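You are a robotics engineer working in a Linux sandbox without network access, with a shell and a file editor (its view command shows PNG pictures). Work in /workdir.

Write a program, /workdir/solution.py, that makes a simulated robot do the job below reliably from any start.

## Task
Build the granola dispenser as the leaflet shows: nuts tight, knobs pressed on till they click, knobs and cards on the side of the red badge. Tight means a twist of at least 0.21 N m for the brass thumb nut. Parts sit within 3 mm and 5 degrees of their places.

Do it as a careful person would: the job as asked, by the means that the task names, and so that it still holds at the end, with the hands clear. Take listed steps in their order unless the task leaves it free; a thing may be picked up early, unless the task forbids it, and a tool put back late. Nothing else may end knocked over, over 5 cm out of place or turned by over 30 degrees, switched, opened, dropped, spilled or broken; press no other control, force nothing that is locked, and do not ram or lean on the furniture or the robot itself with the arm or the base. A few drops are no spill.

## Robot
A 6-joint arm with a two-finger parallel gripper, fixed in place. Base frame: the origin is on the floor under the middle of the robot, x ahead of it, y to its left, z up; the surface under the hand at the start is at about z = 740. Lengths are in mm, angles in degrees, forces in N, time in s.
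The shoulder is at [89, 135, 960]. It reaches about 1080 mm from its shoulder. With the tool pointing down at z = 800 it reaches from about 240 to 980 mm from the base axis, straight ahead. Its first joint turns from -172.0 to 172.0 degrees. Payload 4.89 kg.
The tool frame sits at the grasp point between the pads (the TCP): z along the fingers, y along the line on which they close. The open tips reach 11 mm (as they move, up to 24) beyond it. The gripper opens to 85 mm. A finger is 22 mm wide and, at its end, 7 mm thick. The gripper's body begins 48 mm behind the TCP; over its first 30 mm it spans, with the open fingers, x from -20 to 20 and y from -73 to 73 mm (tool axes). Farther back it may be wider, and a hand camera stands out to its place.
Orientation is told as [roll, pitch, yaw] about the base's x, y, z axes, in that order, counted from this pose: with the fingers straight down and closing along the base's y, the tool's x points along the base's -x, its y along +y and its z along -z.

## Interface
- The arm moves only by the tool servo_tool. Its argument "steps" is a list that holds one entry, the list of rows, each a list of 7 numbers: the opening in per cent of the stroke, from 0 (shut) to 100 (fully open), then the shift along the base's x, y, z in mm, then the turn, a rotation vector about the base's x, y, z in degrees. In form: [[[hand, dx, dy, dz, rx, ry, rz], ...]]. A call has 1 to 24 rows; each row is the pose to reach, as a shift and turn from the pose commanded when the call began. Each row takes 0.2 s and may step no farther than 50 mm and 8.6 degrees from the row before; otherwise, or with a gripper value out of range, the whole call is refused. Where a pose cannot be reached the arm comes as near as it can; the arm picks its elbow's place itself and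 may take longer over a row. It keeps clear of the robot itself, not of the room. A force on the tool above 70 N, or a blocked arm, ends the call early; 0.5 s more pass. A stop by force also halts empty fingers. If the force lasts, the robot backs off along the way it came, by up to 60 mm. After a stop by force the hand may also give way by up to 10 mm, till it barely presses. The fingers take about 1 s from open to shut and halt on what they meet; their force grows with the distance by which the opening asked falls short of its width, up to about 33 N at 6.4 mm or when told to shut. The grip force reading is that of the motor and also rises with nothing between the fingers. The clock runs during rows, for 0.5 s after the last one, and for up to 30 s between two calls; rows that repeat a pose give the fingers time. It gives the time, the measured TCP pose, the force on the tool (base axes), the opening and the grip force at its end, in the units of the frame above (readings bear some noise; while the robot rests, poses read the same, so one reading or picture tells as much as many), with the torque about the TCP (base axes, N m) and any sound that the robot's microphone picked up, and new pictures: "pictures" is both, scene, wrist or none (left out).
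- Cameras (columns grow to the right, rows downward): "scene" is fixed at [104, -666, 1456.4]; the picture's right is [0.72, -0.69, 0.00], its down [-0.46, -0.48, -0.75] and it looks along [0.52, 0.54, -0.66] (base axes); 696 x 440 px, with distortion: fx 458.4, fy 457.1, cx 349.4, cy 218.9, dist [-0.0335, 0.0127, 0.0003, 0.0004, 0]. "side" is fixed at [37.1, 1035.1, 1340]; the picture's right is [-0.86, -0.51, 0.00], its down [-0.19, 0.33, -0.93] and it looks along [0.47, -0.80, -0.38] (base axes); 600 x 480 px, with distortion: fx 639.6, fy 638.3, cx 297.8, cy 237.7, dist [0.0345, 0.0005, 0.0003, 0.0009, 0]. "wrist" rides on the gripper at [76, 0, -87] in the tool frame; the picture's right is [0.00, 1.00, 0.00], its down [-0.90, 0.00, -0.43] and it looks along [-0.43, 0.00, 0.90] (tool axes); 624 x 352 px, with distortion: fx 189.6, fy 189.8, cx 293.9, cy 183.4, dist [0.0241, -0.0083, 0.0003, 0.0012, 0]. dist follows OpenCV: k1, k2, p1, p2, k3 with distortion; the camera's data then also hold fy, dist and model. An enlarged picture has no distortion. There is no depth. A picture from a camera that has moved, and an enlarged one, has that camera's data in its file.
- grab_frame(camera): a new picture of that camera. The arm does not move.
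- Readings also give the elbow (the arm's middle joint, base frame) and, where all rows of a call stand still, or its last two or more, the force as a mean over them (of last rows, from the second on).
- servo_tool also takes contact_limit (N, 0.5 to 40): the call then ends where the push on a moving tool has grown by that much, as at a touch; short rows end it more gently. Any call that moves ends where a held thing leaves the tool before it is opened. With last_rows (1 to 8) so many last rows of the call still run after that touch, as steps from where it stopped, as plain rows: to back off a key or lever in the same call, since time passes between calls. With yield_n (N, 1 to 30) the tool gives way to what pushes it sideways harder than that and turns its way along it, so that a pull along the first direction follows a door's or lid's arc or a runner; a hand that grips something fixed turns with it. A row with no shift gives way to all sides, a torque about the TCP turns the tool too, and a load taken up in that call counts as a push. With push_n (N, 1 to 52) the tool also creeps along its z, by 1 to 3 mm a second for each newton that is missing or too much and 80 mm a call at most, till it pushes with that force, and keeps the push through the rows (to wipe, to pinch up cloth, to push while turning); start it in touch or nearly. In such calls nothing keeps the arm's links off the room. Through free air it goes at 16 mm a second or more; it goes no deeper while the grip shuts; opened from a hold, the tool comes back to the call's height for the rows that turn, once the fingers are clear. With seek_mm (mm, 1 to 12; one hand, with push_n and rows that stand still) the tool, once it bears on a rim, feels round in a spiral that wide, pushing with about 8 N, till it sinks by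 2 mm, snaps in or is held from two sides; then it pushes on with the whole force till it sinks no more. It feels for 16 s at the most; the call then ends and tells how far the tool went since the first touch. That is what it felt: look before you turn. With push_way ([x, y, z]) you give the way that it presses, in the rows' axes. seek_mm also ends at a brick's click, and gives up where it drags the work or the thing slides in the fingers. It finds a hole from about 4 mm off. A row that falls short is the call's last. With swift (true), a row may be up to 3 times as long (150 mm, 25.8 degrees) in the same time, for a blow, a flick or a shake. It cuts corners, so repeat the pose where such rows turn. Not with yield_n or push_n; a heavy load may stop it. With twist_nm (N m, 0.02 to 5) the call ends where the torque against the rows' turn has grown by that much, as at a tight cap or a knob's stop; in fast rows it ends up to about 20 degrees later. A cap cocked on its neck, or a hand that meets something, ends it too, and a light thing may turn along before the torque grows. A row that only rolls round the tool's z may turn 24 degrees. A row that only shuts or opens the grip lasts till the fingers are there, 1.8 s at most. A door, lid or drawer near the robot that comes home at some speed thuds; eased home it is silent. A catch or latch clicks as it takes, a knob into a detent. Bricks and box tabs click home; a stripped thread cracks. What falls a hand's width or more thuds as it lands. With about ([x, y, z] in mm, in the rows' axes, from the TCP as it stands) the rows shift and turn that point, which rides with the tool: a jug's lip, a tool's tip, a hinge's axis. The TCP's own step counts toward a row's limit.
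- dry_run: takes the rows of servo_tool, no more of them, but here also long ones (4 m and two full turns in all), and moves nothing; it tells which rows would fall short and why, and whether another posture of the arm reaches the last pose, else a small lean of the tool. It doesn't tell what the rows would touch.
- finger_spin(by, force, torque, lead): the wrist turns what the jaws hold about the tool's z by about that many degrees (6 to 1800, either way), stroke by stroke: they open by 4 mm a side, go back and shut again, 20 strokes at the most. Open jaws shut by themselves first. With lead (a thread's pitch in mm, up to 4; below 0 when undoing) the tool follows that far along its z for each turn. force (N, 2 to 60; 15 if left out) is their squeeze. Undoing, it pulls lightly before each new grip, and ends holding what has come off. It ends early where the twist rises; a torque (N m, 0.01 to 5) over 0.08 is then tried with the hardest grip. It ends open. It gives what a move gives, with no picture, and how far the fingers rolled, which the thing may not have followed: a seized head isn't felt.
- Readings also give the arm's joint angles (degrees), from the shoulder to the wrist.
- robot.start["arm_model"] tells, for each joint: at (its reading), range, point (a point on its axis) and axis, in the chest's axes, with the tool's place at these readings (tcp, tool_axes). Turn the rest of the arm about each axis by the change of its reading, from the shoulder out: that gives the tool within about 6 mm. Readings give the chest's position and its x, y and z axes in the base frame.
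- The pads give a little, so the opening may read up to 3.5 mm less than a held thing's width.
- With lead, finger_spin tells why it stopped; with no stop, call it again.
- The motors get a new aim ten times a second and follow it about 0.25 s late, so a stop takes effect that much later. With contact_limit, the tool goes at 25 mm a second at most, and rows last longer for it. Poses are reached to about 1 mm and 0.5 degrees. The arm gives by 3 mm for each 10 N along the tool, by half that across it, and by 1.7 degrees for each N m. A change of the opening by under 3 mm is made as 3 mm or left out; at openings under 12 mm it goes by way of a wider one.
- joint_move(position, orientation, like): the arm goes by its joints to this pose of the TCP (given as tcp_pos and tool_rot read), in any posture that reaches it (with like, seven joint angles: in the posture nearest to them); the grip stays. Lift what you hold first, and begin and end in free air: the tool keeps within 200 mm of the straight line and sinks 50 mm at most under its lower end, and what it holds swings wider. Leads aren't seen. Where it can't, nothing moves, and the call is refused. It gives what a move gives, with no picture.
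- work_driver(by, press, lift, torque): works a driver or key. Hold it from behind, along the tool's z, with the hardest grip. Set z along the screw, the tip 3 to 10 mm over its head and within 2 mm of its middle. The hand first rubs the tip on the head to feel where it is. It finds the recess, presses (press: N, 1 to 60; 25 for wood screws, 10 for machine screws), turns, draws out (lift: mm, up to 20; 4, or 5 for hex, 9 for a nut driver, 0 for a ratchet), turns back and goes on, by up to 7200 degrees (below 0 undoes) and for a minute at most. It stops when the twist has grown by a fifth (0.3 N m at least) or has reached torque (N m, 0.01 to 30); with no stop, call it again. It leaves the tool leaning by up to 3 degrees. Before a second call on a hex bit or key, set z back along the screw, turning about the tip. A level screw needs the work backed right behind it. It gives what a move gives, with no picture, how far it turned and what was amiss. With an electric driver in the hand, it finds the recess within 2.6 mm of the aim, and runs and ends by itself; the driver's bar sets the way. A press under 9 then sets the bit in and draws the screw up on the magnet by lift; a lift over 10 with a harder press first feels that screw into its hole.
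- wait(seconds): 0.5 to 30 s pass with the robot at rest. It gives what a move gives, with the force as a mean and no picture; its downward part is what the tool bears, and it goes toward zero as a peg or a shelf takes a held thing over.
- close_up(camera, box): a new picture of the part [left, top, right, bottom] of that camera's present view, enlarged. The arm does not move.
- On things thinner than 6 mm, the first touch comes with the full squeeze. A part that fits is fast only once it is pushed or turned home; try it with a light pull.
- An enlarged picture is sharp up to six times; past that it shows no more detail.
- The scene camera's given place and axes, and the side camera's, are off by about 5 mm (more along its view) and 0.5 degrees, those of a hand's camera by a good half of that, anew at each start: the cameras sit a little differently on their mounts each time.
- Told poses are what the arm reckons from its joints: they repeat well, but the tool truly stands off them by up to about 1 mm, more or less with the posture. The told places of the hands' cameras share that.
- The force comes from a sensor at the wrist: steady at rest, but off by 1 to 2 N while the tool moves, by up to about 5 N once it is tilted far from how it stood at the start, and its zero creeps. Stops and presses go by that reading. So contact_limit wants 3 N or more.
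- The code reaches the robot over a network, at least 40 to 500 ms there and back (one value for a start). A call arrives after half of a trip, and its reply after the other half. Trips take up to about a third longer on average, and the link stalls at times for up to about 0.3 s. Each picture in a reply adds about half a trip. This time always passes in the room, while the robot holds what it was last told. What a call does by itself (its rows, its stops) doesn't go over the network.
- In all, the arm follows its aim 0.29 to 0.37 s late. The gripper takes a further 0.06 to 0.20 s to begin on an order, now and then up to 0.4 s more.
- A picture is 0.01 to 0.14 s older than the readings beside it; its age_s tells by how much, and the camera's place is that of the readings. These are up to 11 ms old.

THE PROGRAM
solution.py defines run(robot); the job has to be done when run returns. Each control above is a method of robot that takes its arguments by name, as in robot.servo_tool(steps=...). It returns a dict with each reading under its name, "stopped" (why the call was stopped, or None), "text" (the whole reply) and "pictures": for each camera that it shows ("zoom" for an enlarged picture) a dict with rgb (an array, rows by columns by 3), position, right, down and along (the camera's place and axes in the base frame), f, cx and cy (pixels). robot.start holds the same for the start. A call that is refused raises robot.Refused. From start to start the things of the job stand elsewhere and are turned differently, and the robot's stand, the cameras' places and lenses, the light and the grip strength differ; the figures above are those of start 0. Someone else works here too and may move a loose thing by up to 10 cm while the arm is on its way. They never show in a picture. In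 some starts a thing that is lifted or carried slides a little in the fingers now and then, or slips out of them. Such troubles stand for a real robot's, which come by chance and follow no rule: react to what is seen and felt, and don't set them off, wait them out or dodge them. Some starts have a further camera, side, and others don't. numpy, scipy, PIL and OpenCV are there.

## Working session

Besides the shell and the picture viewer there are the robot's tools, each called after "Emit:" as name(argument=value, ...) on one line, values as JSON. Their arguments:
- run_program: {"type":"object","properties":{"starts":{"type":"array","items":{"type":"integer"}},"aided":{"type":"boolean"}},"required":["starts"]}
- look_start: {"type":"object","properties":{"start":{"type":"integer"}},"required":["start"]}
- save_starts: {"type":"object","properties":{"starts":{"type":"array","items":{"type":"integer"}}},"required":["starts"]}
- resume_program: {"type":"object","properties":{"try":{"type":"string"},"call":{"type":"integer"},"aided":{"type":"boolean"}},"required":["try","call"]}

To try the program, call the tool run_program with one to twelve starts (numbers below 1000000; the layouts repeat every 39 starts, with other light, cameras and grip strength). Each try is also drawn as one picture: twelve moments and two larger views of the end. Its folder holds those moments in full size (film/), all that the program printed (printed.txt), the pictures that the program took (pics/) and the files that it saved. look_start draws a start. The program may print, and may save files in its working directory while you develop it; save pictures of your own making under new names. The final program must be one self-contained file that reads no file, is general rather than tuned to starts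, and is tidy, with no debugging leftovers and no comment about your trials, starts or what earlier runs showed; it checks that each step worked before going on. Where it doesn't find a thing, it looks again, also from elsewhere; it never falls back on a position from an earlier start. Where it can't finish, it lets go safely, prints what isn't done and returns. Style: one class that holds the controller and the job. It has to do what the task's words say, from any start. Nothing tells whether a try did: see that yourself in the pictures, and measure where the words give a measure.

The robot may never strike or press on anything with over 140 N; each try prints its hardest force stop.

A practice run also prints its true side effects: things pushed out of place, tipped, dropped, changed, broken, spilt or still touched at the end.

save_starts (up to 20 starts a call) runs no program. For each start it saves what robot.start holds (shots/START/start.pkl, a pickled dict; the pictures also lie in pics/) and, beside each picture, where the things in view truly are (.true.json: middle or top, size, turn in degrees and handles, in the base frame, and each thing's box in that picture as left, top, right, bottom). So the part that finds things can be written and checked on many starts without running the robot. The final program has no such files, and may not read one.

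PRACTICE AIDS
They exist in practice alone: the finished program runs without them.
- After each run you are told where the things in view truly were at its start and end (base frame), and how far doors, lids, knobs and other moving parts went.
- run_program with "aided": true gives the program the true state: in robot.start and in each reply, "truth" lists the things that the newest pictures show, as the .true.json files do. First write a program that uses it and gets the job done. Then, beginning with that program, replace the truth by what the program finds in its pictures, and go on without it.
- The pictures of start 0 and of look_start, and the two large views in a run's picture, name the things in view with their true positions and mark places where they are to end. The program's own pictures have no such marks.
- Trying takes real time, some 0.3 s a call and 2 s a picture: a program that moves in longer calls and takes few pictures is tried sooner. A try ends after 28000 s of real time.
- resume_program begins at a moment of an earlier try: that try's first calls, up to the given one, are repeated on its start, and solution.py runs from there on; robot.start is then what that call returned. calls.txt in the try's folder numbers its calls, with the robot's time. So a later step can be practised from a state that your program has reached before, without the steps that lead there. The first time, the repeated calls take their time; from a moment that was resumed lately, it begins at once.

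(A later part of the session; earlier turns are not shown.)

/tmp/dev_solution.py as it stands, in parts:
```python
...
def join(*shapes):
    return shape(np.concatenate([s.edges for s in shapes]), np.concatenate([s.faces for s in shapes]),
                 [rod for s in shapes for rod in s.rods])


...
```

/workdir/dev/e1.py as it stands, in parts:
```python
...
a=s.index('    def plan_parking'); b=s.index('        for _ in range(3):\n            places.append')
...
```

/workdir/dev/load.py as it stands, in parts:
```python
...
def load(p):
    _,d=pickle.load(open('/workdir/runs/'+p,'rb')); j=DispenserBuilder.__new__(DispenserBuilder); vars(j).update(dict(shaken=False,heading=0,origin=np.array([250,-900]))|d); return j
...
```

Emit:
run_program(starts=[262,263,264,265,266,267,268,269,270,271,272,273])

```text
start 262: the program ran to its end; ended at 1610 s after 647 calls; force stops 0; side effects: none; picture: runs/060_start262/film.png
truly, at the start (base frame, mm): crumb catcher middle [511.0, -106.0, 748.0], turned -95.0 degrees; wooden bridge middle [629.0, -98.0, 745.0], turned -90.0 degrees; dispenser chute middle [654.0, 114.0, 758.0], turned 180.0 degrees; wheel housing middle [750.0, 345.0, 770.0], turned 114.0 degrees; hopper seal middle [643.0, 228.0, 747.0], turned 131.0 degrees; clear hopper middle [771.0, 116.0, 792.0], turned -95.0 degrees; hopper lid middle [778.0, 236.0, 754.0], turned -94.0 degrees; paddle wheel middle [531.0, 94.0, 759.0], turned -109.0 degrees; orange granola card middle [510.0, -498.0, 771.0], turned -84.0 degrees; dispenser chute middle [763.0, -300.0, 758.0], turned -5.0 degrees; wheel housing middle [636.0, -416.0, 770.0], turned 4.0 degrees; hopper seal middle [764.0, -423.0, 747.0], turned -172.0 degrees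; clear hopper middle [896.0, -301.0, 792.0], turned 68.0 degrees; hopper lid middle [745.0, -600.0, 754.0], turned 66.0 degrees; paddle wheel middle [610.0, -317.0, 759.0], turned -88.0 degrees; teal muesli card middle [553.0, -494.0, 771.0], turned -84.0 degrees
truly, at the end (base frame, mm): crumb catcher middle [745.0, -100.0, 759.0], turned -90.0 degrees; wooden bridge middle [745.0, -100.0, 843.0], turned -90.0 degrees; dispenser chute middle [745.0, -48.0, 844.0], turned 90.0 degrees; wheel housing middle [745.0, -48.0, 885.0], turned 90.0 degrees; hopper seal middle [745.0, -48.0, 917.0], turned 90.0 degrees; clear hopper middle [740.0, -48.0, 964.0], turned -90.0 degrees; hopper lid middle [745.0, -48.0, 1023.0], turned -90.0 degrees; paddle wheel middle [735.0, -49.0, 888.0], turned -90.0 degrees; orange granola card middle [697.0, -47.0, 1014.0], turned -90.0 degrees; dispenser chute middle [746.0, -152.0, 844.0], turned 0.0 degrees; wheel housing middle [746.0, -152.0, 885.0], turned 91.0 degrees; hopper seal middle [746.0, -152.0, 917.0], turned -179.0 degrees; clear hopper middle [742.0, -152.0, 964.0], turned -89.0 degrees; hopper lid middle [746.0, -152.0, 1023.0], turned 91.0 degrees; paddle wheel middle [735.0, -152.0, 888.0], turned -89.0 degrees; teal muesli card middle [696.0, -153.0, 1014.0], turned -89.0 degrees
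While fitting the seal: the arm was stopped: stopped in row 6: the held thing left the tool; the commanded pose is now the measured one.
The dispenser is built.

start 263: the program ran to its end; ended at 1539 s after 613 calls; force stops 0; side effects: none; picture: runs/060_start263/film.png
truly, at the start (base frame, mm): crumb catcher middle [508.0, -77.0, 748.0], turned -93.0 degrees; wooden bridge middle [631.0, -114.0, 745.0], turned -91.0 degrees; dispenser chute middle [676.0, 109.0, 758.0], turned -76.0 degrees; wheel housing middle [655.0, 231.0, 770.0], turned -114.0 degrees; hopper seal middle [749.0, 318.0, 747.0], turned 9.0 degrees; clear hopper middle [799.0, 111.0, 792.0], turned -88.0 degrees; hopper lid middle [804.0, 222.0, 754.0], turned -93.0 degrees; paddle wheel middle [528.0, 78.0, 759.0], turned -91.0 degrees; orange granola card middle [495.0, -392.0, 771.0], turned -104.0 degrees; dispenser chute middle [662.0, -339.0, 758.0], turned -74.0 degrees; wheel housing middle [597.0, -547.0, 770.0], turned 160.0 degrees; hopper seal middle [663.0, -449.0, 747.0], turned -152.0 degrees; clear hopper middle [948.0, -234.0, 792.0], turned 163.0 degrees; hopper lid middle [804.0, -465.0, 754.0], turned 51.0 degrees; paddle wheel middle [519.0, -254.0, 759.0], turned -111.0 degrees; teal muesli card middle [538.0, -402.0, 771.0], turned -104.0 degrees
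truly, at the end (base frame, mm): crumb catcher middle [744.0, -101.0, 759.0], turned -90.0 degrees; wooden bridge middle [744.0, -100.0, 843.0], turned -90.0 degrees; dispenser chute middle [745.0, -48.0, 844.0], turned -180.0 degrees; wheel housing middle [745.0, -48.0, 885.0], turned -90.0 degrees; hopper seal middle [745.0, -49.0, 917.0], turned 0.0 degrees; clear hopper middle [740.0, -49.0, 964.0], turned -90.0 degrees; hopper lid middle [745.0, -49.0, 1023.0], turned -90.0 degrees; paddle wheel middle [734.0, -49.0, 888.0], turned -90.0 degrees; orange granola card middle [695.0, -49.0, 1014.0], turned -90.0 degrees; dispenser chute middle [744.0, -152.0, 844.0], turned -90.0 degrees; wheel housing middle [744.0, -152.0, 885.0], turned 90.0 degrees; hopper seal middle [745.0, -152.0, 917.0], turned -90.0 degrees; clear hopper middle [741.0, -153.0, 964.0], turned -90.0 degrees; hopper lid middle [744.0, -153.0, 1023.0], turned 90.0 degrees; paddle wheel middle [735.0, -151.0, 888.0], turned -90.0 degrees; teal muesli card middle [697.0, -153.0, 1014.0], turned -90.0 degrees
While fitting the seal: the arm was stopped: stopped in row 1: the held thing left the tool; the commanded pose is now the measured one.
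The dispenser is built.

start 264: the program ran to its end; ended at 1698 s after 640 calls; force stops 0; side effects: none; picture: runs/060_start264/film.png
truly, at the start (base frame, mm): crumb catcher middle [619.0, 10.0, 748.0], turned -92.0 degrees; wooden bridge middle [716.0, -22.0, 745.0], turned -90.0 degrees; dispenser chute middle [674.0, 414.0, 758.0], turned 70.0 degrees; wheel housing middle [764.0, 227.0, 770.0], turned 2.0 degrees; hopper seal middle [792.0, 380.0, 747.0], turned 17.0 degrees; clear hopper middle [897.0, 206.0, 792.0], turned -77.0 degrees; hopper lid middle [928.0, 351.0, 754.0], turned -56.0 degrees; paddle wheel middle [615.0, 189.0, 759.0], turned -98.0 degrees; orange granola card middle [652.0, -322.0, 771.0], turned -123.0 degrees; dispenser chute middle [761.0, -209.0, 758.0], turned -81.0 degrees; wheel housing middle [1049.0, -118.0, 770.0], turned -162.0 degrees; hopper seal middle [803.0, -482.0, 747.0], turned -3.0 degrees; clear hopper middle [867.0, -215.0, 792.0], turned -99.0 degrees; hopper lid middle [1072.0, -261.0, 754.0], turned 23.0 degrees; paddle wheel middle [662.0, -216.0, 759.0], turned -56.0 degrees; teal muesli card middle [689.0, -346.0, 771.0], turned -123.0 degrees
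truly, at the end (base frame, mm): crumb catcher middle [846.0, -1.0, 759.0], turned -90.0 degrees; wooden bridge middle [846.0, -1.0, 843.0], turned -90.0 degrees; dispenser chute middle [846.0, 52.0, 844.0], turned 0.0 degrees; wheel housing middle [846.0, 52.0, 885.0], turned -90.0 degrees; hopper seal middle [846.0, 52.0, 917.0], turned 0.0 degrees; clear hopper middle [842.0, 52.0, 964.0], turned -90.0 degrees; hopper lid middle [845.0, 52.0, 1023.0], turned -90.0 degrees; paddle wheel middle [835.0, 53.0, 888.0], turned -90.0 degrees; orange granola card middle [797.0, 52.0, 1014.0], turned -90.0 degrees; dispenser chute middle [846.0, -52.0, 844.0], turned 180.0 degrees; wheel housing middle [846.0, -52.0, 885.0], turned -90.0 degrees; hopper seal middle [845.0, -53.0, 917.0], turned 90.0 degrees; clear hopper middle [842.0, -53.0, 964.0], turned -90.0 degrees; hopper lid middle [845.0, -53.0, 1023.0], turned 0.0 degrees; paddle wheel middle [835.0, -52.0, 888.0], turned -90.0 degrees; teal muesli card middle [797.0, -53.0, 1014.0], turned -90.0 degrees
While fitting the hopper: the hopper could not be picked up.
The dispenser is built.

start 265: the program ran to its end; ended at 1758 s after 615 calls; force stops 0; side effects: none; picture: runs/060_start265/film.png
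truly, at the start (base frame, mm): crumb catcher middle [502.0, -31.0, 748.0], turned -97.0 degrees; wooden bridge middle [613.0, -15.0, 745.0], turned -82.0 degrees; dispenser chute middle [525.0, 304.0, 758.0], turned -99.0 degrees; wheel housing middle [660.0, 207.0, 770.0], turned -172.0 degrees; hopper seal middle [612.0, 431.0, 747.0], turned 74.0 degrees; clear hopper middle [793.0, 256.0, 792.0], turned -141.0 degrees; hopper lid middle [807.0, 407.0, 754.0], turned 89.0 degrees; paddle wheel middle [543.0, 176.0, 759.0], turned -59.0 degrees; orange granola card middle [513.0, -405.0, 771.0], turned -115.0 degrees; dispenser chute middle [962.0, -292.0, 758.0], turned -158.0 degrees; wheel housing middle [659.0, -303.0, 770.0], turned 156.0 degrees; hopper seal middle [849.0, -497.0, 747.0], turned -131.0 degrees; clear hopper middle [773.0, -210.0, 792.0], turned 167.0 degrees; hopper lid middle [773.0, -344.0, 754.0], turned -87.0 degrees; paddle wheel middle [628.0, -196.0, 759.0], turned -103.0 degrees; teal muesli card middle [553.0, -424.0, 771.0], turned -115.0 degrees
truly, at the end (base frame, mm): crumb catcher middle [745.0, -1.0, 759.0], turned -90.0 degrees; wooden bridge middle [745.0, 1.0, 843.0], turned -90.0 degrees; dispenser chute middle [746.0, 52.0, 844.0], turned 179.0 degrees; wheel housing middle [745.0, 53.0, 885.0], turned 89.0 degrees; hopper seal middle [745.0, 53.0, 917.0], turned -1.0 degrees; clear hopper middle [741.0, 52.0, 964.0], turned -91.0 degrees; hopper lid middle [744.0, 52.0, 1023.0], turned 89.0 degrees; paddle wheel middle [735.0, 53.0, 888.0], turned -90.0 degrees; orange granola card middle [696.0, 53.0, 1014.0], turned -91.0 degrees; dispenser chute middle [746.0, -51.0, 844.0], turned 90.0 degrees; wheel housing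 middle [746.0, -51.0, 885.0], turned 90.0 degrees; hopper seal middle [746.0, -52.0, 917.0], turned -90.0 degrees; clear hopper middle [742.0, -52.0, 964.0], turned -89.0 degrees; hopper lid middle [745.0, -53.0, 1023.0], turned -89.0 degrees; paddle wheel middle [735.0, -52.0, 888.0], turned -90.0 degrees; teal muesli card middle [698.0, -52.0, 1014.0], turned -89.0 degrees
The dispenser is built.

start 266: the program ran to its end; ended at 2137 s after 824 calls; force stops 0; side effects: none; picture: runs/060_start266/film.png
truly, at the start (base frame, mm): crumb catcher middle [610.0, -194.0, 748.0], turned -93.0 degrees; wooden bridge middle [717.0, -148.0, 745.0], turned -91.0 degrees; dispenser chute middle [778.0, 30.0, 758.0], turned -87.0 degrees; wheel housing middle [723.0, 141.0, 770.0], turned -168.0 degrees; hopper seal middle [711.0, 288.0, 747.0], turned -13.0 degrees; clear hopper middle [891.0, 67.0, 792.0], turned -91.0 degrees; hopper lid middle [821.0, 261.0, 754.0], turned 4.0 degrees; paddle wheel middle [662.0, 59.0, 759.0], turned -104.0 degrees; orange granola card middle [640.0, -581.0, 771.0], turned -102.0 degrees; dispenser chute middle [701.0, -442.0, 758.0], turned 98.0 degrees; wheel housing middle [1011.0, -391.0, 770.0], turned -111.0 degrees; hopper seal middle [863.0, -673.0, 747.0], turned 153.0 degrees; clear hopper middle [869.0, -374.0, 792.0], turned -86.0 degrees; hopper lid middle [948.0, -523.0, 754.0], turned -83.0 degrees; paddle wheel middle [711.0, -327.0, 759.0], turned -102.0 degrees; teal muesli card middle [683.0, -590.0, 771.0], turned -102.0 degrees
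truly, at the end (base frame, mm): crumb catcher middle [846.0, -150.0, 759.0], turned -90.0 degrees; wooden bridge middle [845.0, -150.0, 843.0], turned -90.0 degrees; dispenser chute middle [844.0, -98.0, 844.0], turned -179.0 degrees; wheel housing middle [844.0, -98.0, 885.0], turned 91.0 degrees; hopper seal middle [844.0, -98.0, 917.0], turned 1.0 degrees; clear hopper middle [840.0, -98.0, 964.0], turned -89.0 degrees; hopper lid middle [821.0, 261.0, 754.0], turned 4.0 degrees; paddle wheel middle [834.0, -98.0, 888.0], turned -89.0 degrees; orange granola card middle [796.0, -98.0, 1014.0], turned -89.0 degrees; dispenser chute middle [846.0, -202.0, 844.0], turned 90.0 degrees; wheel housing middle [845.0, -203.0, 885.0], turned 90.0 degrees; hopper seal middle [844.0, -203.0, 917.0], turned 180.0 degrees; clear hopper middle [841.0, -203.0, 964.0], turned -90.0 degrees; hopper lid middle [948.0, -523.0, 754.0], turned -83.0 degrees; paddle wheel middle [834.0, -202.0, 888.0], turned -90.0 degrees; teal muesli card middle [794.0, -203.0, 1014.0], turned -90.0 degrees
While fitting the card: the card is not seen in its place.
Stopped: the card is not to be found.
Not done: right card, left lid, right lid.

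start 267: the program ran to its end; ended at 1512 s after 605 calls; force stops 0; side effects: none; picture: runs/060_start267/film.png
truly, at the start (base frame, mm): crumb catcher middle [520.0, 12.0, 748.0], turned 93.0 degrees; wooden bridge middle [616.0, 19.0, 745.0], turned -87.0 degrees; dispenser chute middle [666.0, 237.0, 758.0], turned 23.0 degrees; wheel housing middle [511.0, 268.0, 770.0], turned -97.0 degrees; hopper seal middle [495.0, 419.0, 747.0], turned 95.0 degrees; clear hopper middle [790.0, 232.0, 792.0], turned -90.0 degrees; hopper lid middle [770.0, 391.0, 754.0], turned 25.0 degrees; paddle wheel middle [557.0, 195.0, 759.0], turned -93.0 degrees; orange granola card middle [523.0, -429.0, 771.0], turned -86.0 degrees; dispenser chute middle [647.0, -188.0, 758.0], turned -96.0 degrees; wheel housing middle [821.0, -364.0, 770.0], turned -114.0 degrees; hopper seal middle [713.0, -280.0, 747.0], turned -93.0 degrees; clear hopper middle [921.0, -179.0, 792.0], turned -15.0 degrees; hopper lid middle [665.0, -445.0, 754.0], turned 31.0 degrees; paddle wheel middle [537.0, -208.0, 759.0], turned -69.0 degrees; teal muesli card middle [567.0, -426.0, 771.0], turned -86.0 degrees
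truly, at the end (base frame, mm): crumb catcher middle [746.0, -1.0, 759.0], turned 90.0 degrees; wooden bridge middle [745.0, -1.0, 843.0], turned -90.0 degrees; dispenser chute middle [745.0, 52.0, 844.0], turned -90.0 degrees; wheel housing middle [746.0, 52.0, 885.0], turned -90.0 degrees; hopper seal middle [746.0, 52.0, 917.0], turned 90.0 degrees; clear hopper middle [741.0, 52.0, 964.0], turned -90.0 degrees; hopper lid middle [745.0, 52.0, 1023.0], turned 0.0 degrees; paddle wheel middle [735.0, 52.0, 888.0], turned -90.0 degrees; orange granola card middle [697.0, 53.0, 1014.0], turned -90.0 degrees; dispenser chute middle [745.0, -52.0, 844.0], turned 180.0 degrees; wheel housing middle [746.0, -52.0, 885.0], turned -90.0 degrees; hopper seal middle [746.0, -52.0, 917.0], turned 0.0 degrees; clear hopper middle [742.0, -51.0, 964.0], turned -90.0 degrees; hopper lid middle [745.0, -52.0, 1023.0], turned 90.0 degrees; paddle wheel middle [735.0, -51.0, 888.0], turned -90.0 degrees; teal muesli card middle [697.0, -51.0, 1014.0], turned -91.0 degrees
The dispenser is built.

start 268: the program ran to its end; ended at 2407 s after 1106 calls; force stops 0; side effects: none; picture: runs/060_start268/film.png
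truly, at the start (base frame, mm): crumb catcher middle [508.0, -52.0, 748.0], turned -85.0 degrees; wooden bridge middle [608.0, -49.0, 745.0], turned -89.0 degrees; dispenser chute middle [902.0, -125.0, 758.0], turned 74.0 degrees; wheel housing middle [602.0, 389.0, 770.0], turned -88.0 degrees; hopper seal middle [670.0, 307.0, 747.0], turned -93.0 degrees; clear hopper middle [703.0, 169.0, 792.0], turned -89.0 degrees; hopper lid middle [782.0, 291.0, 754.0], turned -77.0 degrees; paddle wheel middle [574.0, 130.0, 759.0], turned -87.0 degrees; orange granola card middle [552.0, -382.0, 771.0], turned -87.0 degrees; dispenser chute middle [620.0, -492.0, 758.0], turned -19.0 degrees; wheel housing middle [749.0, -511.0, 770.0], turned 159.0 degrees; hopper seal middle [887.0, -263.0, 747.0], turned -81.0 degrees; clear hopper middle [744.0, -267.0, 792.0], turned 178.0 degrees; hopper lid middle [765.0, -406.0, 754.0], turned -84.0 degrees; paddle wheel middle [530.0, -243.0, 759.0], turned -61.0 degrees; teal muesli card middle [596.0, -380.0, 771.0], turned -87.0 degrees
truly, at the end (base frame, mm): crumb catcher middle [745.0, -51.0, 759.0], turned -90.0 degrees; wooden bridge middle [744.0, -50.0, 843.0], turned -90.0 degrees; dispenser chute middle [745.0, 1.0, 844.0], turned 0.0 degrees; wheel housing middle [746.0, 2.0, 885.0], turned -90.0 degrees; hopper seal middle [745.0, 2.0, 917.0], turned -90.0 degrees; clear hopper middle [741.0, 2.0, 964.0], turned -89.0 degrees; hopper lid middle [745.0, 2.0, 1023.0], turned -89.0 degrees; paddle wheel middle [735.0, 2.0, 888.0], turned -90.0 degrees; orange granola card middle [696.0, 1.0, 1014.0], turned -89.0 degrees; dispenser chute middle [745.0, -103.0, 844.0], turned -90.0 degrees; wheel housing middle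 [745.0, -103.0, 885.0], turned 89.0 degrees; hopper seal middle [745.0, -103.0, 917.0], turned -1.0 degrees; clear hopper middle [741.0, -103.0, 964.0], turned -91.0 degrees; hopper lid middle [744.0, -103.0, 1023.0], turned -91.0 degrees; paddle wheel middle [734.0, -103.0, 888.0], turned -91.0 degrees; teal muesli card middle [697.0, -102.0, 1014.0], turned -90.0 degrees
While fitting the catcher: the catcher does not go in.
While fitting the catcher: the catcher does not go in.
While fitting the catcher: the catcher does not go in.
While fitting the catcher: the catcher does not go in.
While fitting the catcher: the catcher is not seen in its place.
The dispenser is built.

start 269: the program ran to its end; ended at 2143 s after 837 calls; force stops 0; side effects: none; picture: runs/060_start269/film.png
truly, at the start (base frame, mm): crumb catcher middle [604.0, -44.0, 748.0], turned 105.0 degrees; wooden bridge middle [718.0, -73.0, 745.0], turned -92.0 degrees; dispenser chute middle [735.0, 133.0, 758.0], turned -70.0 degrees; wheel housing middle [613.0, 384.0, 770.0], turned 86.0 degrees; hopper seal middle [748.0, 310.0, 747.0], turned -84.0 degrees; clear hopper middle [872.0, 164.0, 792.0], turned 139.0 degrees; hopper lid middle [887.0, 318.0, 754.0], turned -131.0 degrees; paddle wheel middle [618.0, 108.0, 759.0], turned -91.0 degrees; orange granola card middle [609.0, -429.0, 771.0], turned -98.0 degrees; dispenser chute middle [812.0, -284.0, 758.0], turned -86.0 degrees; wheel housing middle [921.0, -491.0, 770.0], turned 113.0 degrees; hopper seal middle [821.0, -369.0, 747.0], turned -13.0 degrees; clear hopper middle [939.0, -271.0, 792.0], turned -88.0 degrees; hopper lid middle [961.0, -385.0, 754.0], turned -90.0 degrees; paddle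 wheel middle [720.0, -287.0, 759.0], turned -89.0 degrees; teal muesli card middle [653.0, -435.0, 771.0], turned -98.0 degrees
truly, at the end (base frame, mm): crumb catcher middle [845.0, -51.0, 759.0], turned 91.0 degrees; wooden bridge middle [846.0, -50.0, 843.0], turned -90.0 degrees; dispenser chute middle [846.0, 2.0, 844.0], turned 180.0 degrees; wheel housing middle [846.0, 2.0, 885.0], turned 90.0 degrees; hopper seal middle [845.0, 3.0, 917.0], turned -90.0 degrees; clear hopper middle [841.0, 3.0, 964.0], turned -90.0 degrees; hopper lid middle [845.0, 3.0, 1023.0], turned -180.0 degrees; paddle wheel middle [835.0, 2.0, 888.0], turned -91.0 degrees; orange granola card middle [797.0, 4.0, 1014.0], turned -90.0 degrees; dispenser chute middle [847.0, -101.0, 844.0], turned 180.0 degrees; wheel housing middle [846.0, -102.0, 885.0], turned 89.0 degrees; hopper seal middle [846.0, -102.0, 917.0], turned -1.0 degrees; clear hopper middle [842.0, -102.0, 964.0], turned -91.0 degrees; hopper lid middle [845.0, -101.0, 1023.0], turned -91.0 degrees; paddle wheel middle [835.0, -101.0, 888.0], turned -91.0 degrees; teal muesli card middle [798.0, -101.0, 1014.0], turned 88.0 degrees
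While fitting the bridge: the bridge could not be picked up.
While fitting the housing: the housing slipped out of the fingers.
While fitting the housing: the housing could not be picked up.
While fitting the card: the card slipped out of the fingers.
The dispenser is built.

start 270: the program ran to its end; ended at 1556 s after 641 calls; force stops 0; side effects: none; picture: runs/060_start270/film.png
truly, at the start (base frame, mm): crumb catcher middle [573.0, -80.0, 748.0], turned -90.0 degrees; wooden bridge middle [669.0, -93.0, 745.0], turned -85.0 degrees; dispenser chute middle [556.0, 173.0, 758.0], turned 76.0 degrees; wheel housing middle [647.0, 164.0, 770.0], turned -69.0 degrees; hopper seal middle [709.0, 306.0, 747.0], turned 137.0 degrees; clear hopper middle [814.0, 162.0, 792.0], turned -95.0 degrees; hopper lid middle [834.0, 276.0, 754.0], turned 178.0 degrees; paddle wheel middle [616.0, 87.0, 759.0], turned -88.0 degrees; orange granola card middle [670.0, -386.0, 771.0], turned -96.0 degrees; dispenser chute middle [703.0, -295.0, 758.0], turned -91.0 degrees; wheel housing middle [592.0, -592.0, 770.0], turned 1.0 degrees; hopper seal middle [890.0, -562.0, 747.0], turned 119.0 degrees; clear hopper middle [822.0, -301.0, 792.0], turned -87.0 degrees; hopper lid middle [891.0, -442.0, 754.0], turned 5.0 degrees; paddle wheel middle [595.0, -283.0, 759.0], turned -87.0 degrees; teal muesli card middle [713.0, -391.0, 771.0], turned -96.0 degrees
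truly, at the end (base frame, mm): crumb catcher middle [795.0, -100.0, 759.0], turned -90.0 degrees; wooden bridge middle [795.0, -100.0, 843.0], turned -90.0 degrees; dispenser chute middle [795.0, -47.0, 844.0], turned 1.0 degrees; wheel housing middle [795.0, -47.0, 885.0], turned -89.0 degrees; hopper seal middle [795.0, -48.0, 917.0], turned 91.0 degrees; clear hopper middle [791.0, -48.0, 964.0], turned -89.0 degrees; hopper lid middle [795.0, -48.0, 1023.0], turned -179.0 degrees; paddle wheel middle [785.0, -48.0, 888.0], turned -89.0 degrees; orange granola card middle [746.0, -49.0, 1014.0], turned -89.0 degrees; dispenser chute middle [796.0, -152.0, 844.0], turned -180.0 degrees; wheel housing middle [796.0, -152.0, 885.0], turned 90.0 degrees; hopper seal middle [795.0, -152.0, 917.0], turned -180.0 degrees; clear hopper middle [791.0, -152.0, 964.0], turned -90.0 degrees; hopper lid middle [795.0, -152.0, 1023.0], turned 0.0 degrees; paddle wheel middle [786.0, -151.0, 888.0], turned -90.0 degrees; teal muesli card middle [747.0, -152.0, 1014.0], turned -90.0 degrees
While fitting the bridge: the bridge slipped out of the fingers.
The dispenser is built.

start 271: the program ran to its end; ended at 1683 s after 642 calls; force stops 0; side effects: none; picture: runs/060_start271/film.png
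truly, at the start (base frame, mm): crumb catcher middle [525.0, -176.0, 748.0], turned -93.0 degrees; wooden bridge middle [622.0, -145.0, 745.0], turned -88.0 degrees; dispenser chute middle [656.0, 69.0, 758.0], turned -78.0 degrees; wheel housing middle [663.0, 167.0, 770.0], turned -79.0 degrees; hopper seal middle [671.0, 271.0, 747.0], turned 178.0 degrees; clear hopper middle [764.0, 61.0, 792.0], turned -78.0 degrees; hopper lid middle [799.0, 252.0, 754.0], turned 131.0 degrees; paddle wheel middle [556.0, 34.0, 759.0], turned -94.0 degrees; orange granola card middle [484.0, -530.0, 771.0], turned -93.0 degrees; dispenser chute middle [526.0, -369.0, 758.0], turned 145.0 degrees; wheel housing middle [881.0, -443.0, 770.0], turned 33.0 degrees; hopper seal middle [806.0, -582.0, 747.0], turned -109.0 degrees; clear hopper middle [635.0, -522.0, 792.0], turned 32.0 degrees; hopper lid middle [764.0, -479.0, 754.0], turned -90.0 degrees; paddle wheel middle [655.0, -392.0, 759.0], turned -92.0 degrees; teal muesli card middle [528.0, -532.0, 771.0], turned -93.0 degrees
truly, at the end (base frame, mm): crumb catcher middle [746.0, -150.0, 759.0], turned -90.0 degrees; wooden bridge middle [745.0, -150.0, 843.0], turned -90.0 degrees; dispenser chute middle [745.0, -98.0, 844.0], turned 180.0 degrees; wheel housing middle [745.0, -98.0, 885.0], turned -90.0 degrees; hopper seal middle [744.0, -97.0, 917.0], turned 180.0 degrees; clear hopper middle [740.0, -98.0, 964.0], turned -90.0 degrees; hopper lid middle [744.0, -97.0, 1023.0], turned 89.0 degrees; paddle wheel middle [735.0, -98.0, 888.0], turned -90.0 degrees; orange granola card middle [696.0, -97.0, 1014.0], turned -90.0 degrees; dispenser chute middle [745.0, -202.0, 844.0], turned 90.0 degrees; wheel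 housing middle [745.0, -202.0, 885.0], turned 89.0 degrees; hopper seal middle [745.0, -202.0, 917.0], turned 89.0 degrees; clear hopper middle [741.0, -203.0, 964.0], turned -90.0 degrees; hopper lid middle [745.0, -203.0, 1023.0], turned -91.0 degrees; paddle wheel middle [734.0, -202.0, 888.0], turned -90.0 degrees; teal muesli card middle [697.0, -202.0, 1014.0], turned -90.0 degrees
While fitting the bridge: the bridge could not be picked up.
The dispenser is built.

start 272: the program ran to its end; ended at 1572 s after 620 calls; force stops 0; side effects: none; picture: runs/060_start272/film.png
truly, at the start (base frame, mm): crumb catcher middle [607.0, -42.0, 748.0], turned -85.0 degrees; wooden bridge middle [711.0, -72.0, 745.0], turned -89.0 degrees; dispenser chute middle [753.0, 162.0, 758.0], turned -76.0 degrees; wheel housing middle [630.0, 219.0, 770.0], turned 29.0 degrees; hopper seal middle [771.0, 391.0, 747.0], turned 64.0 degrees; clear hopper middle [899.0, 164.0, 792.0], turned 23.0 degrees; hopper lid middle [889.0, 307.0, 754.0], turned 106.0 degrees; paddle wheel middle [647.0, 139.0, 759.0], turned -86.0 degrees; orange granola card middle [655.0, -432.0, 771.0], turned -78.0 degrees; dispenser chute middle [642.0, -257.0, 758.0], turned 44.0 degrees; wheel housing middle [765.0, -384.0, 770.0], turned -94.0 degrees; hopper seal middle [646.0, -528.0, 747.0], turned -99.0 degrees; clear hopper middle [911.0, -266.0, 792.0], turned -79.0 degrees; hopper lid middle [916.0, -435.0, 754.0], turned 121.0 degrees; paddle wheel middle [777.0, -279.0, 759.0], turned -106.0 degrees; teal muesli card middle [698.0, -423.0, 771.0], turned -78.0 degrees
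truly, at the end (base frame, mm): crumb catcher middle [845.0, -50.0, 759.0], turned -90.0 degrees; wooden bridge middle [845.0, -50.0, 843.0], turned -90.0 degrees; dispenser chute middle [845.0, 2.0, 844.0], turned -180.0 degrees; wheel housing middle [846.0, 2.0, 885.0], turned -90.0 degrees; hopper seal middle [845.0, 2.0, 917.0], turned 0.0 degrees; clear hopper middle [841.0, 2.0, 964.0], turned -90.0 degrees; hopper lid middle [845.0, 1.0, 1023.0], turned 90.0 degrees; paddle wheel middle [835.0, 2.0, 888.0], turned -90.0 degrees; orange granola card middle [797.0, 2.0, 1014.0], turned -89.0 degrees; dispenser chute middle [846.0, -103.0, 844.0], turned 0.0 degrees; wheel housing middle [846.0, -102.0, 885.0], turned -90.0 degrees; hopper seal middle [845.0, -102.0, 917.0], turned 0.0 degrees; clear hopper middle [841.0, -103.0, 964.0], turned -90.0 degrees; hopper lid middle [845.0, -102.0, 1023.0], turned 90.0 degrees; paddle wheel middle [834.0, -103.0, 888.0], turned -90.0 degrees; teal muesli card middle [797.0, -103.0, 1014.0], turned -90.0 degrees
The dispenser is built.

start 273: the program ran to its end; ended at 1659 s after 660 calls; force stops 0; side effects: none; picture: runs/060_start273/film.png
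truly, at the start (base frame, mm): crumb catcher middle [520.0, -50.0, 748.0], turned -90.0 degrees; wooden bridge middle [608.0, -49.0, 745.0], turned -91.0 degrees; dispenser chute middle [696.0, 134.0, 758.0], turned -77.0 degrees; wheel housing middle [661.0, 224.0, 770.0], turned -88.0 degrees; hopper seal middle [686.0, 372.0, 747.0], turned 106.0 degrees; clear hopper middle [804.0, 166.0, 792.0], turned -88.0 degrees; hopper lid middle [818.0, 300.0, 754.0], turned -91.0 degrees; paddle wheel middle [546.0, 140.0, 759.0], turned -79.0 degrees; orange granola card middle [601.0, -365.0, 771.0], turned -87.0 degrees; dispenser chute middle [666.0, -236.0, 758.0], turned -126.0 degrees; wheel housing middle [936.0, -424.0, 770.0], turned -177.0 degrees; hopper seal middle [532.0, -344.0, 747.0], turned 78.0 degrees; clear hopper middle [798.0, -277.0, 792.0], turned -58.0 degrees; hopper lid middle [745.0, -430.0, 754.0], turned -98.0 degrees; paddle wheel middle [537.0, -230.0, 759.0], turned -98.0 degrees; teal muesli card middle [645.0, -363.0, 771.0], turned -87.0 degrees
truly, at the end (base frame, mm): crumb catcher middle [745.0, -50.0, 759.0], turned -90.0 degrees; wooden bridge middle [745.0, -50.0, 843.0], turned -90.0 degrees; dispenser chute middle [746.0, 2.0, 844.0], turned 179.0 degrees; wheel housing middle [746.0, 1.0, 885.0], turned -92.0 degrees; hopper seal middle [686.0, 372.0, 747.0], turned 106.0 degrees; clear hopper middle [804.0, 166.0, 792.0], turned -88.0 degrees; hopper lid middle [818.0, 300.0, 754.0], turned -91.0 degrees; paddle wheel middle [735.0, 2.0, 888.0], turned -92.0 degrees; orange granola card middle [601.0, -365.0, 771.0], turned -87.0 degrees; dispenser chute middle [745.0, -102.0, 844.0], turned 90.0 degrees; wheel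 housing middle [745.0, -102.0, 885.0], turned 90.0 degrees; hopper seal middle [532.0, -344.0, 747.0], turned 78.0 degrees; clear hopper middle [798.0, -277.0, 792.0], turned -58.0 degrees; hopper lid middle [745.0, -430.0, 754.0], turned -98.0 degrees; paddle wheel middle [735.0, -102.0, 888.0], turned -90.0 degrees; teal muesli card middle [645.0, -363.0, 771.0], turned -87.0 degrees
While fitting the catcher: the catcher slipped out of the fingers.
While fitting the knob: the knob slipped out of the fingers.
Stopped: the knob is not to be found.
Not done: left knob, right knob, left seal, right seal, left hopper, right hopper, left card, right card, left lid, right lid.
```

```bash
cd /workdir/runs; head -c 600 060_start262/calls.txt; echo; grep -n "left the tool" 060_start26[23]/calls.txt | cut -c1-200 | head; ls 060_start273/film; wc -l 060_start273/calls.txt; ls 060_start273/pics | grep png | tail -n 75 | tr '\n' ' ' | sed 's/_zoom.png//g'; sed -n '/^    def sightings/,/^    # -.*choosing/p' ../dev/job.py
```

```text
1 3.6 s servo_tool
2 3.7 s close_up
3 6.7 s servo_tool
4 6.8 s close_up
5 9.8 s servo_tool
6 9.9 s close_up
7 12.9 s servo_tool
8 13.0 s close_up
9 16.0 s servo_tool
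10 16.1 s close_up
11 18.8 s servo_tool
12 18.8 s close_up
13 21.9 s servo_tool
14 21.9 s close_up
15 25.0 s servo_tool
16 25.1 s close_up
17 28.1 s servo_tool
18 28.2 s close_up
19 30.4 s servo_tool
20 30.5 s close_up
21 33.3 s servo_tool
22 33.4 s close_up
23 36.4 s servo_tool
24 36.5 s close_up
25 39.3 s servo_tool
26 39.4 s close_up
27 42.0 s servo_tool
28 42.1 s close_up
29 44.5 s servo_tool
30 44.6 s close_up
31 47.2 s servo
00_0s.png
01_36s.png
02_60s.png
03_123s.png
04_204s.png
05_289s.png
06_370s.png
07_739s.png
08_1014s.png
09_1322s.png
10_1465s.png
11_1659s.png
660 060_start273/calls.txt
556 558 560 562 564 566 568 570 572 574 576 578 580 582 584 586 588 590 592 595 597 599 601 604 606 608 610 612 614 616 619 621 623 625 627 630 632 634 636 639 641 643 645 647 649 651 653 656 658 660 662 664 666 668 670 672 674 676 678 680 682 684 686 688 690 692 694 696 698 700 703 705 708 710 712     def sightings(self, thing, views, centre, radius, levels, hunches=()):
        """Where the views may show the thing within radius of centre, its lowest point so high above the table."""
        low, high = (np.clip((centre[:2] + side * radius - self.origin) / CELL, 0, self.top.shape).astype(int) for side in (-1, 1))
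        corner, known = self.corner + (*CELL * low, levels[0]), [t for t in self.others(thing) if t.shape]
        table = (grown(self.top, 15) & ~covered(self.all('easel'), self.corner, self.top.shape, 0))[low[0]:high[0], low[1]:high[1]]
        if not table.size or len(views) < 2:
            return []
        allowed = np.array([table & (level < 8 or covered(known, corner, table.shape, 30, self.table + level - 12))
                            for level in levels])
        allowed = allowed[:max(1, allowed.any((1, 2)).sum())]
        twins, distinct = [other for other in known if other.kind == thing.kind], []
        for option in lying(thing, [discount(view, known, self.all('leaflet')) for view in views], corner, allowed, self.table, hunches):
            if all(np.linalg.norm(middle_of(thing.shape, option.T) - middle_of(thing.shape, other.T)) > 22 for other in twins + distinct):
                distinct.append(option)
        for o in distinct[:3]: log('   sighting', thing.kind, radius, levels, middle_of(thing.shape, o.T), 'tilt %.0f share %.2f colour %.2f merit %.1f' % (tilt_of(o.T), o.share, o.colour, o.merit))  # dev
        return distinct

    def guesses(self, thing, views, likely):
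        """Where a lost thing may be: in one of these likely poses, near by, on something else, or anywhere."""
        last = thing.T
        yield from (T for T in likely if apart(T, last) < 70)
        for radius, levels in ((280, range(0, 16, LAYER)), (130, range(16, 290, LAYER)), (2000, range(0, 4, LAYER))):
            options = self.sightings(thing, views if radius < 2000 else self.sweep(), last[:3, 3], radius, levels)
            yield from (option.T for option in options[:3] if option.merit > 0.5)

    def confirm(self, thing, guess, least=0.64):
        """Looks closely at a guess from several sides; tells whether the thing is there and notes how it lies."""
        middle, size = middle_of(thing.shape, guess), np.linalg.norm(np.ptp(corners_of(thing.shape), axis=0)) / 2
        level = max(0, int(corners_of(thing.shape, guess)[:, 2].min() - self.table) - 8)
        views = self.scan([(middle, 170 + size, yaw, tilt) for yaw, tilt in ((90, 22), (0, 0), (0, 28), (-90, 22))],
                          round_about(middle, size + 25))
        options = self.sightings(thing, views, middle, 30, range(level, level + 28, LAYER), [guess @ pose(yaw=yaw) for yaw in FOUR])
        if options: log('   confirm', thing.kind, len(views), fmt(options[0].T), keep=(thing.shape, views[len(views) // 2], options[0].T))  # dev
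        best = options and options[0]
        if not best or best.share + best.colour / 4 < least or best.colour < 0.25 or best.merit < 3:
            return False
        thing.T, thing.doubtful = right_way_up(thing.kind, best.T, views, self.table), False
        self.things = [t for t in self.things if t.kind != 'stranger' or apart(t.T, thing.T) > 30]
        if thing.kind == 'card' and in_place(thing, self.all('holder')[0].T @ SLOTS[thing.side > 0]):
            thing.slot = SLOTS[thing.side > 0]
        self.sort_cards()
        return True

    def follow_neighbours(self, thing, views):
        """Finds the loose parts near a lost thing that the views don't show in their places any more."""
        moved = []
        for other in self.others():
            seeing = showing(views, other.T[:3, 3])
            if other.kind in KIT and other.kind != 'stand' and not other.built and len(seeing) > 1 and apart(other.T, thing.T) < 220:
                score = fit_lying(other.shape, other.T, [self.screen(view, other) for view in seeing])[1]
                if score < 0.33: log('   neighbour', other.kind, round(score, 2))  # dev
                moved += [other] * bool(score < 0.33)
        for other in moved:
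            other.doubtful = True
        for other in moved:
            if not any(self.confirm(other, guess) for guess in self.guesses(other, views, [other.T])):
                other.doubtful = False

    def look_for(self, thing):
        """Finds a thing that isn't where it was thought to be, looking again from elsewhere if need be."""
        log('look for', thing.kind, fmt(thing.T))  # dev
        last = np.array([*thing.T[:2, 3], self.table])
        for height, yaw, least in ((380, 0, 0.64), (270, 90, 0.58), (320, -90, 0.54)):
            views = self.scan([(last + (x, y * way, 0), height, yaw) for x, way in ((-140, 1), (0, -1), (140, 1)) for y in (-90, 90)])
            self.follow_neighbours(thing, views)
            if any(self.confirm(thing, guess, least) for guess in self.guesses(thing, views, thing.likely)):
                return
        raise Impasse(f'the {thing.kind} is not to be found')

    # ------------------------------------------------------------ choosing holds
```

View /workdir/runs/060_start273/film.png

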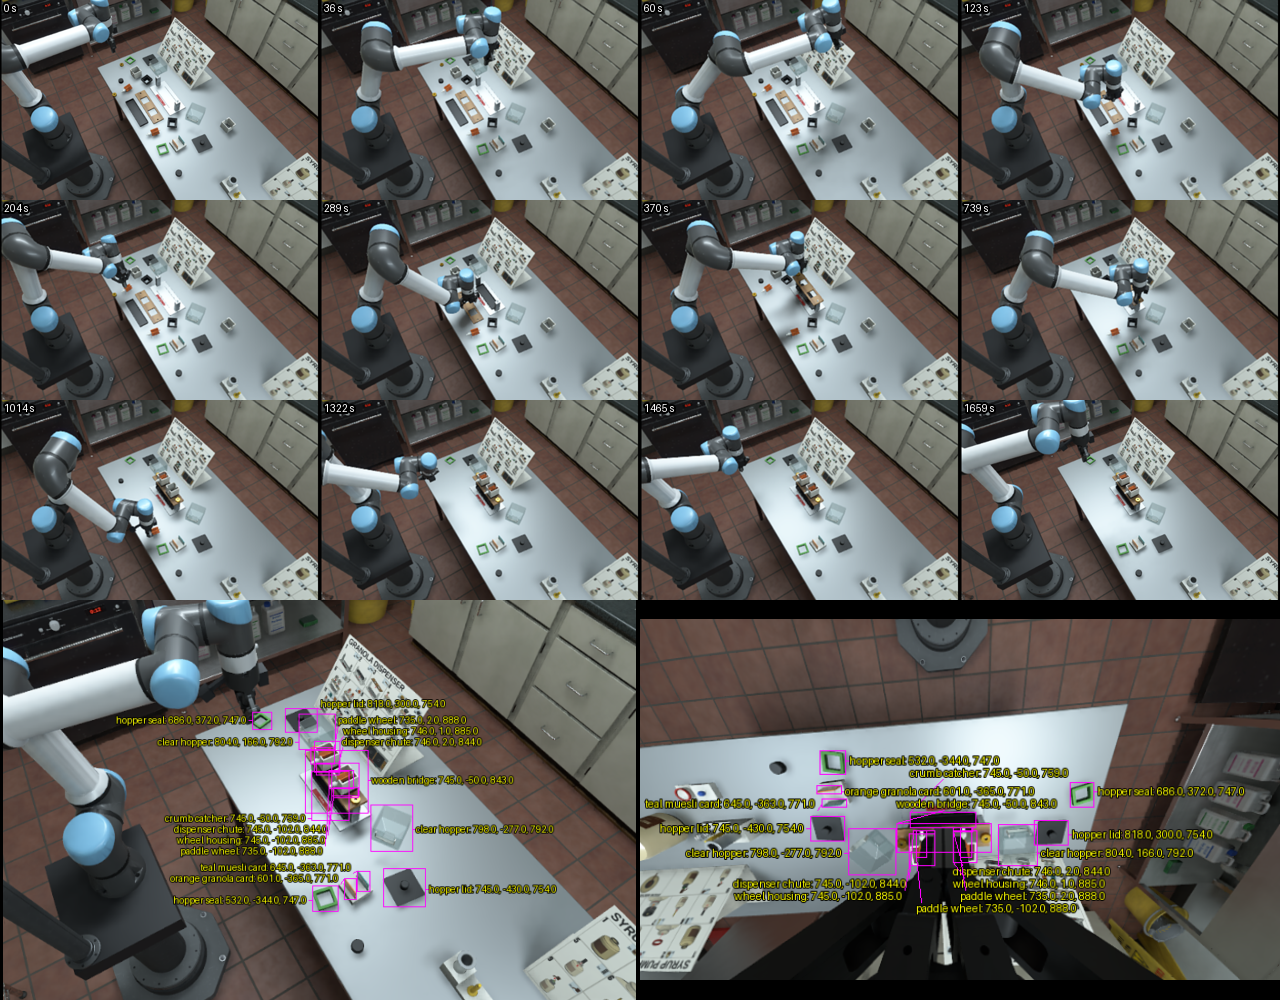

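```bash
cd /workdir/runs/060_start273; cat > /workdir/dev/pm.py <<'EOF'
import sys,glob,cv2,numpy as np,os,json
run,cols,w=sys.argv[1],int(sys.argv[2]),int(sys.argv[3])
F=sorted(glob.glob('/workdir/runs/%s/pics/*_zoom.png'%run),key=lambda f:int(os.path.basename(f).split('_')[0]))
C=[l.split() for l in open('/workdir/runs/%s/calls.txt'%run) if 'close_up' in l]
if len(sys.argv)==4:
    print(len(F),len(C))
    print(' '.join('%d:%s:%s'%(k,c[0],','.join('%d'%v for v in json.load(open(f[:-3]+'json'))['position'])) for k,(f,c) in enumerate(zip(F,C)) if cols<=k<=w)); sys.exit()
ims=[]
for k in map(int,sys.argv[4].split(',')):
    im=cv2.imread(F[k]); im=cv2.resize(im,(w,w*352//624),interpolation=cv2.INTER_AREA); cv2.putText(im,'%d c%s'%(k,C[k][0]),(3,14),0,0.5,(0,255,255),1); ims.append(im)
while len(ims)%cols: ims.append(0*ims[0])
cv2.imwrite('/tmp/a.png',np.vstack([np.hstack(ims[i:i+cols]) for i in range(0,len(ims),cols)]))
EOF
python3 /workdir/dev/pm.py 060_start273 125 160
```

```text
257 257
125:389:577,450,981 126:391:642,410,969 127:393:697,375,987 128:395:677,337,1011 129:398:532,444,974 130:400:589,397,956 131:402:657,367,979 132:404:647,317,1062 133:407:398,435,974 134:409:424,375,956 135:411:500,336,980 136:413:485,315,1062 137:415:385,572,1189 138:417:362,272,1189 139:419:338,-26,1189 140:421:315,-325,1190 141:423:292,-624,1190 142:425:463,-487,1189 143:427:486,-188,1189 144:429:509,111,1189 145:431:533,410,1189 146:433:631,483,1190 147:435:681,247,1189 148:437:657,-51,1190 149:439:634,-351,1190 150:441:549,-577,1190 151:443:678,-436,1190 152:445:744,-195,1189 153:447:765,80,1190 154:449:736,328,1190 155:451:775,388,1190 156:453:805,175,1190 157:455:813,-62,1189 158:457:769,-298,1190 159:459:708,-502,1190 160:461:819,-637,1032
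```

```bash
cd /workdir/dev; python3 pm.py 060_start273 108 124; echo; python3 pm.py 060_start273 4 400 $(seq -s, 113 124)
```

```text
257 257
108:336:426,-216,976 109:339:427,-216,897 110:343:426,-216,861 111:347:623,-100,1069 112:350:623,-101,1042 113:356:622,-101,1060 114:359:546,5,903 115:362:560,228,1004 116:365:560,228,908 117:369:560,228,882 118:374:539,179,1019 119:377:432,88,1120 120:379:432,268,1120 121:381:572,268,1119 122:383:572,88,1120 123:385:712,87,1120 124:387:712,268,1119
```

View /tmp/a.png

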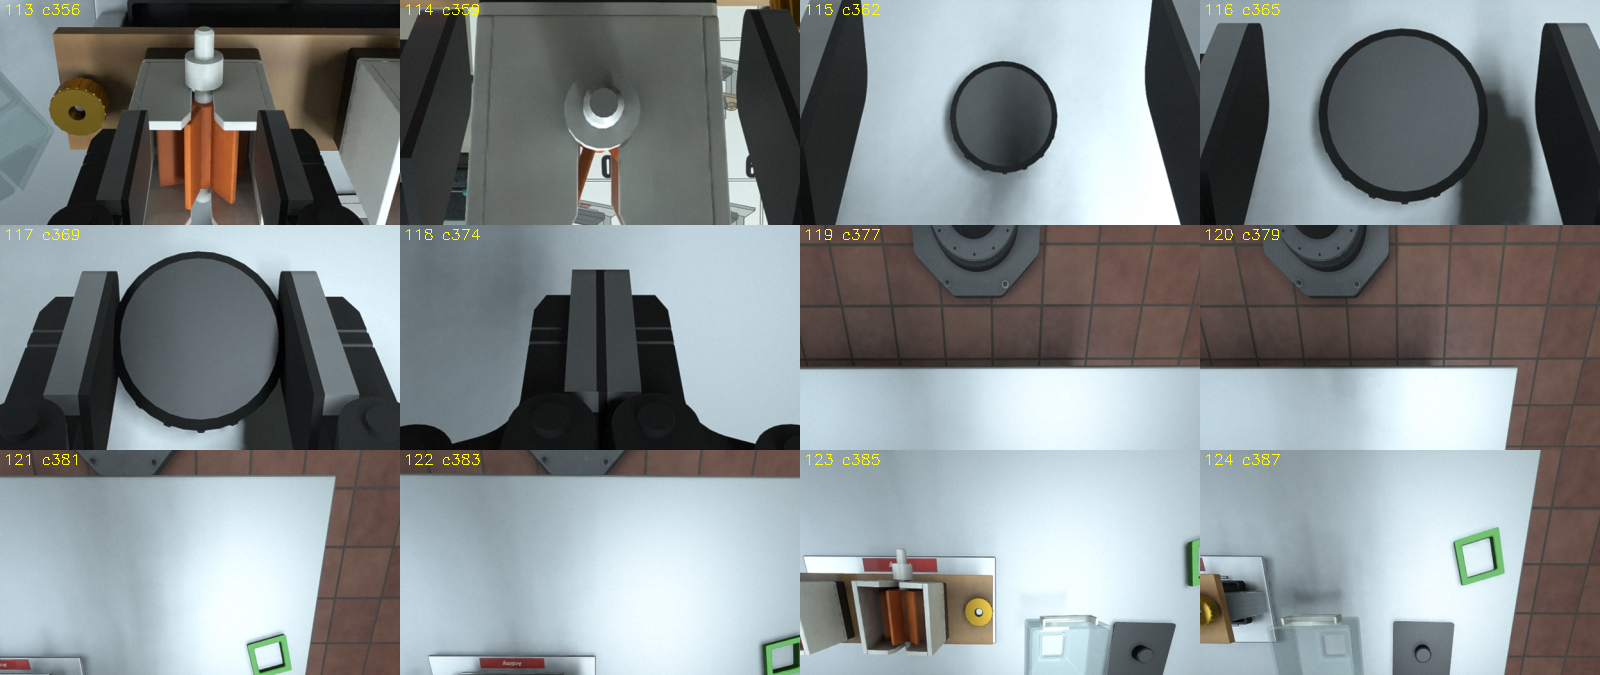

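```bash
cd /workdir/dev; python3 pm.py 060_start273 3 520 124,145,148,147,153,144; sed -n 369,376p ../runs/060_start273/calls.txt | tr '\n' ';'
```

```text
369 1062.3 s close_up;370 1064.3 s servo_tool;371 1066.3 s servo_tool;372 1069.0 s servo_tool;373 1070.1 s wait;374 1070.2 s close_up;375 1071.2 s servo_tool;376 1073.4 s servo_tool;
```

View /tmp/a.png

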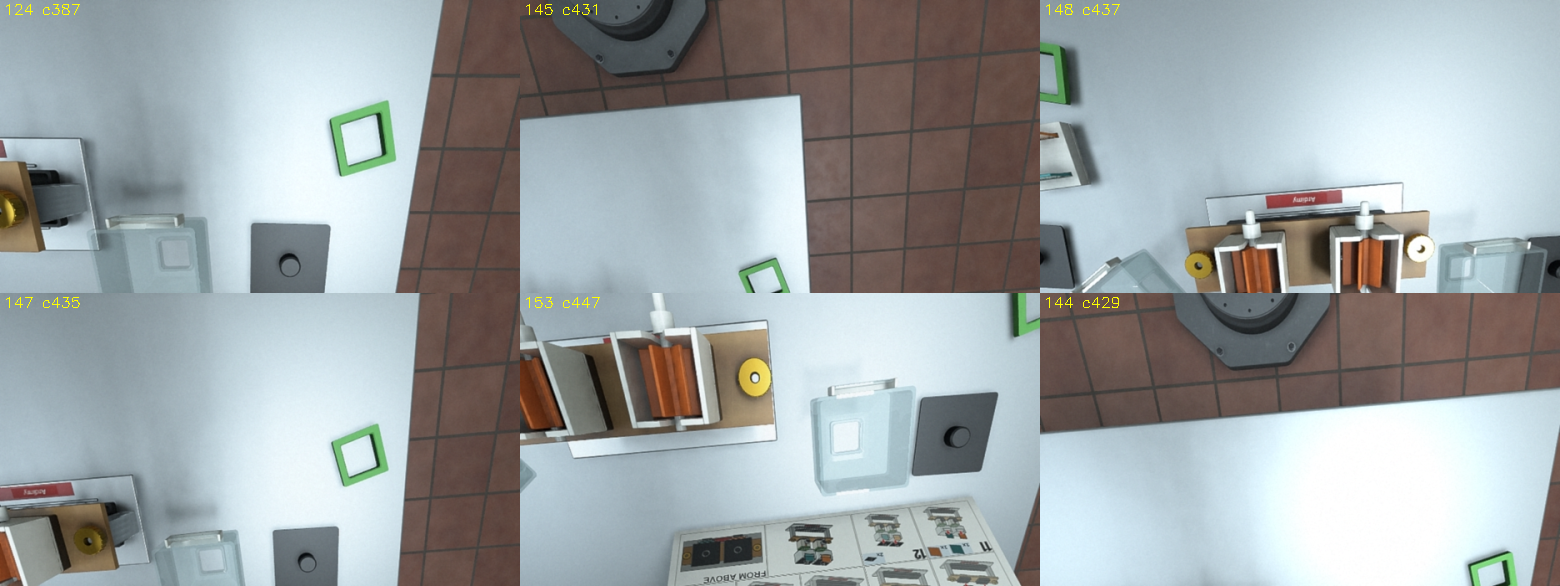

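```bash
cd /workdir/dev; python3 pm.py 060_start266 0 400 | tr ' ' '\n' | awk -F: '$2>=540 && $2<=640' | tr '\n' ' '; echo; python3 pm.py 060_start268 28 44
```

```text
154:540:844,-98,1164 155:542:655,-506,980 156:545:655,-507,916 157:549:654,-507,889 158:554:794,-23,1190 159:557:794,-23,1165 160:563:794,-23,1202 161:565:845,-203,1164 162:567:803,-191,1164 163:569:835,-199,1164 164:571:697,-516,980 165:574:699,-515,916 166:578:698,-515,889 167:582:796,-127,1190 168:585:796,-127,1164 169:591:795,-127,1202 170:593:655,-293,1119 171:595:655,-113,1119 172:597:659,-91,1120 173:599:771,-282,1119 174:601:744,-229,1119 175:603:828,-99,1119 176:605:797,-125,1204 177:607:754,-191,1219 178:609:747,-154,1274 179:611:772,-273,1207 180:614:931,-2,1021 181:616:835,-90,1111 182:618:853,-76,1050 183:621:654,-217,1035 184:624:710,36,966 185:627:861,-96,1051 186:629:817,-71,1140 187:632:675,-213,1043 188:636:865,-15,1070 189:639:637,-65,1085 
250 250
28:61:604,-48,989 29:63:606,-47,1010 30:65:743,67,998 31:67:743,-163,999 32:69:502,8,972 33:72:503,9,872 34:76:504,9,854 35:80:745,12,1003 36:83:745,12,976 37:107:746,11,1003 38:110:746,4,982 39:134:745,4,1008 40:137:745,-5,986 41:160:746,-4,991 42:163:533,-583,909 43:171:747,67,998 44:173:747,-163,998
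```

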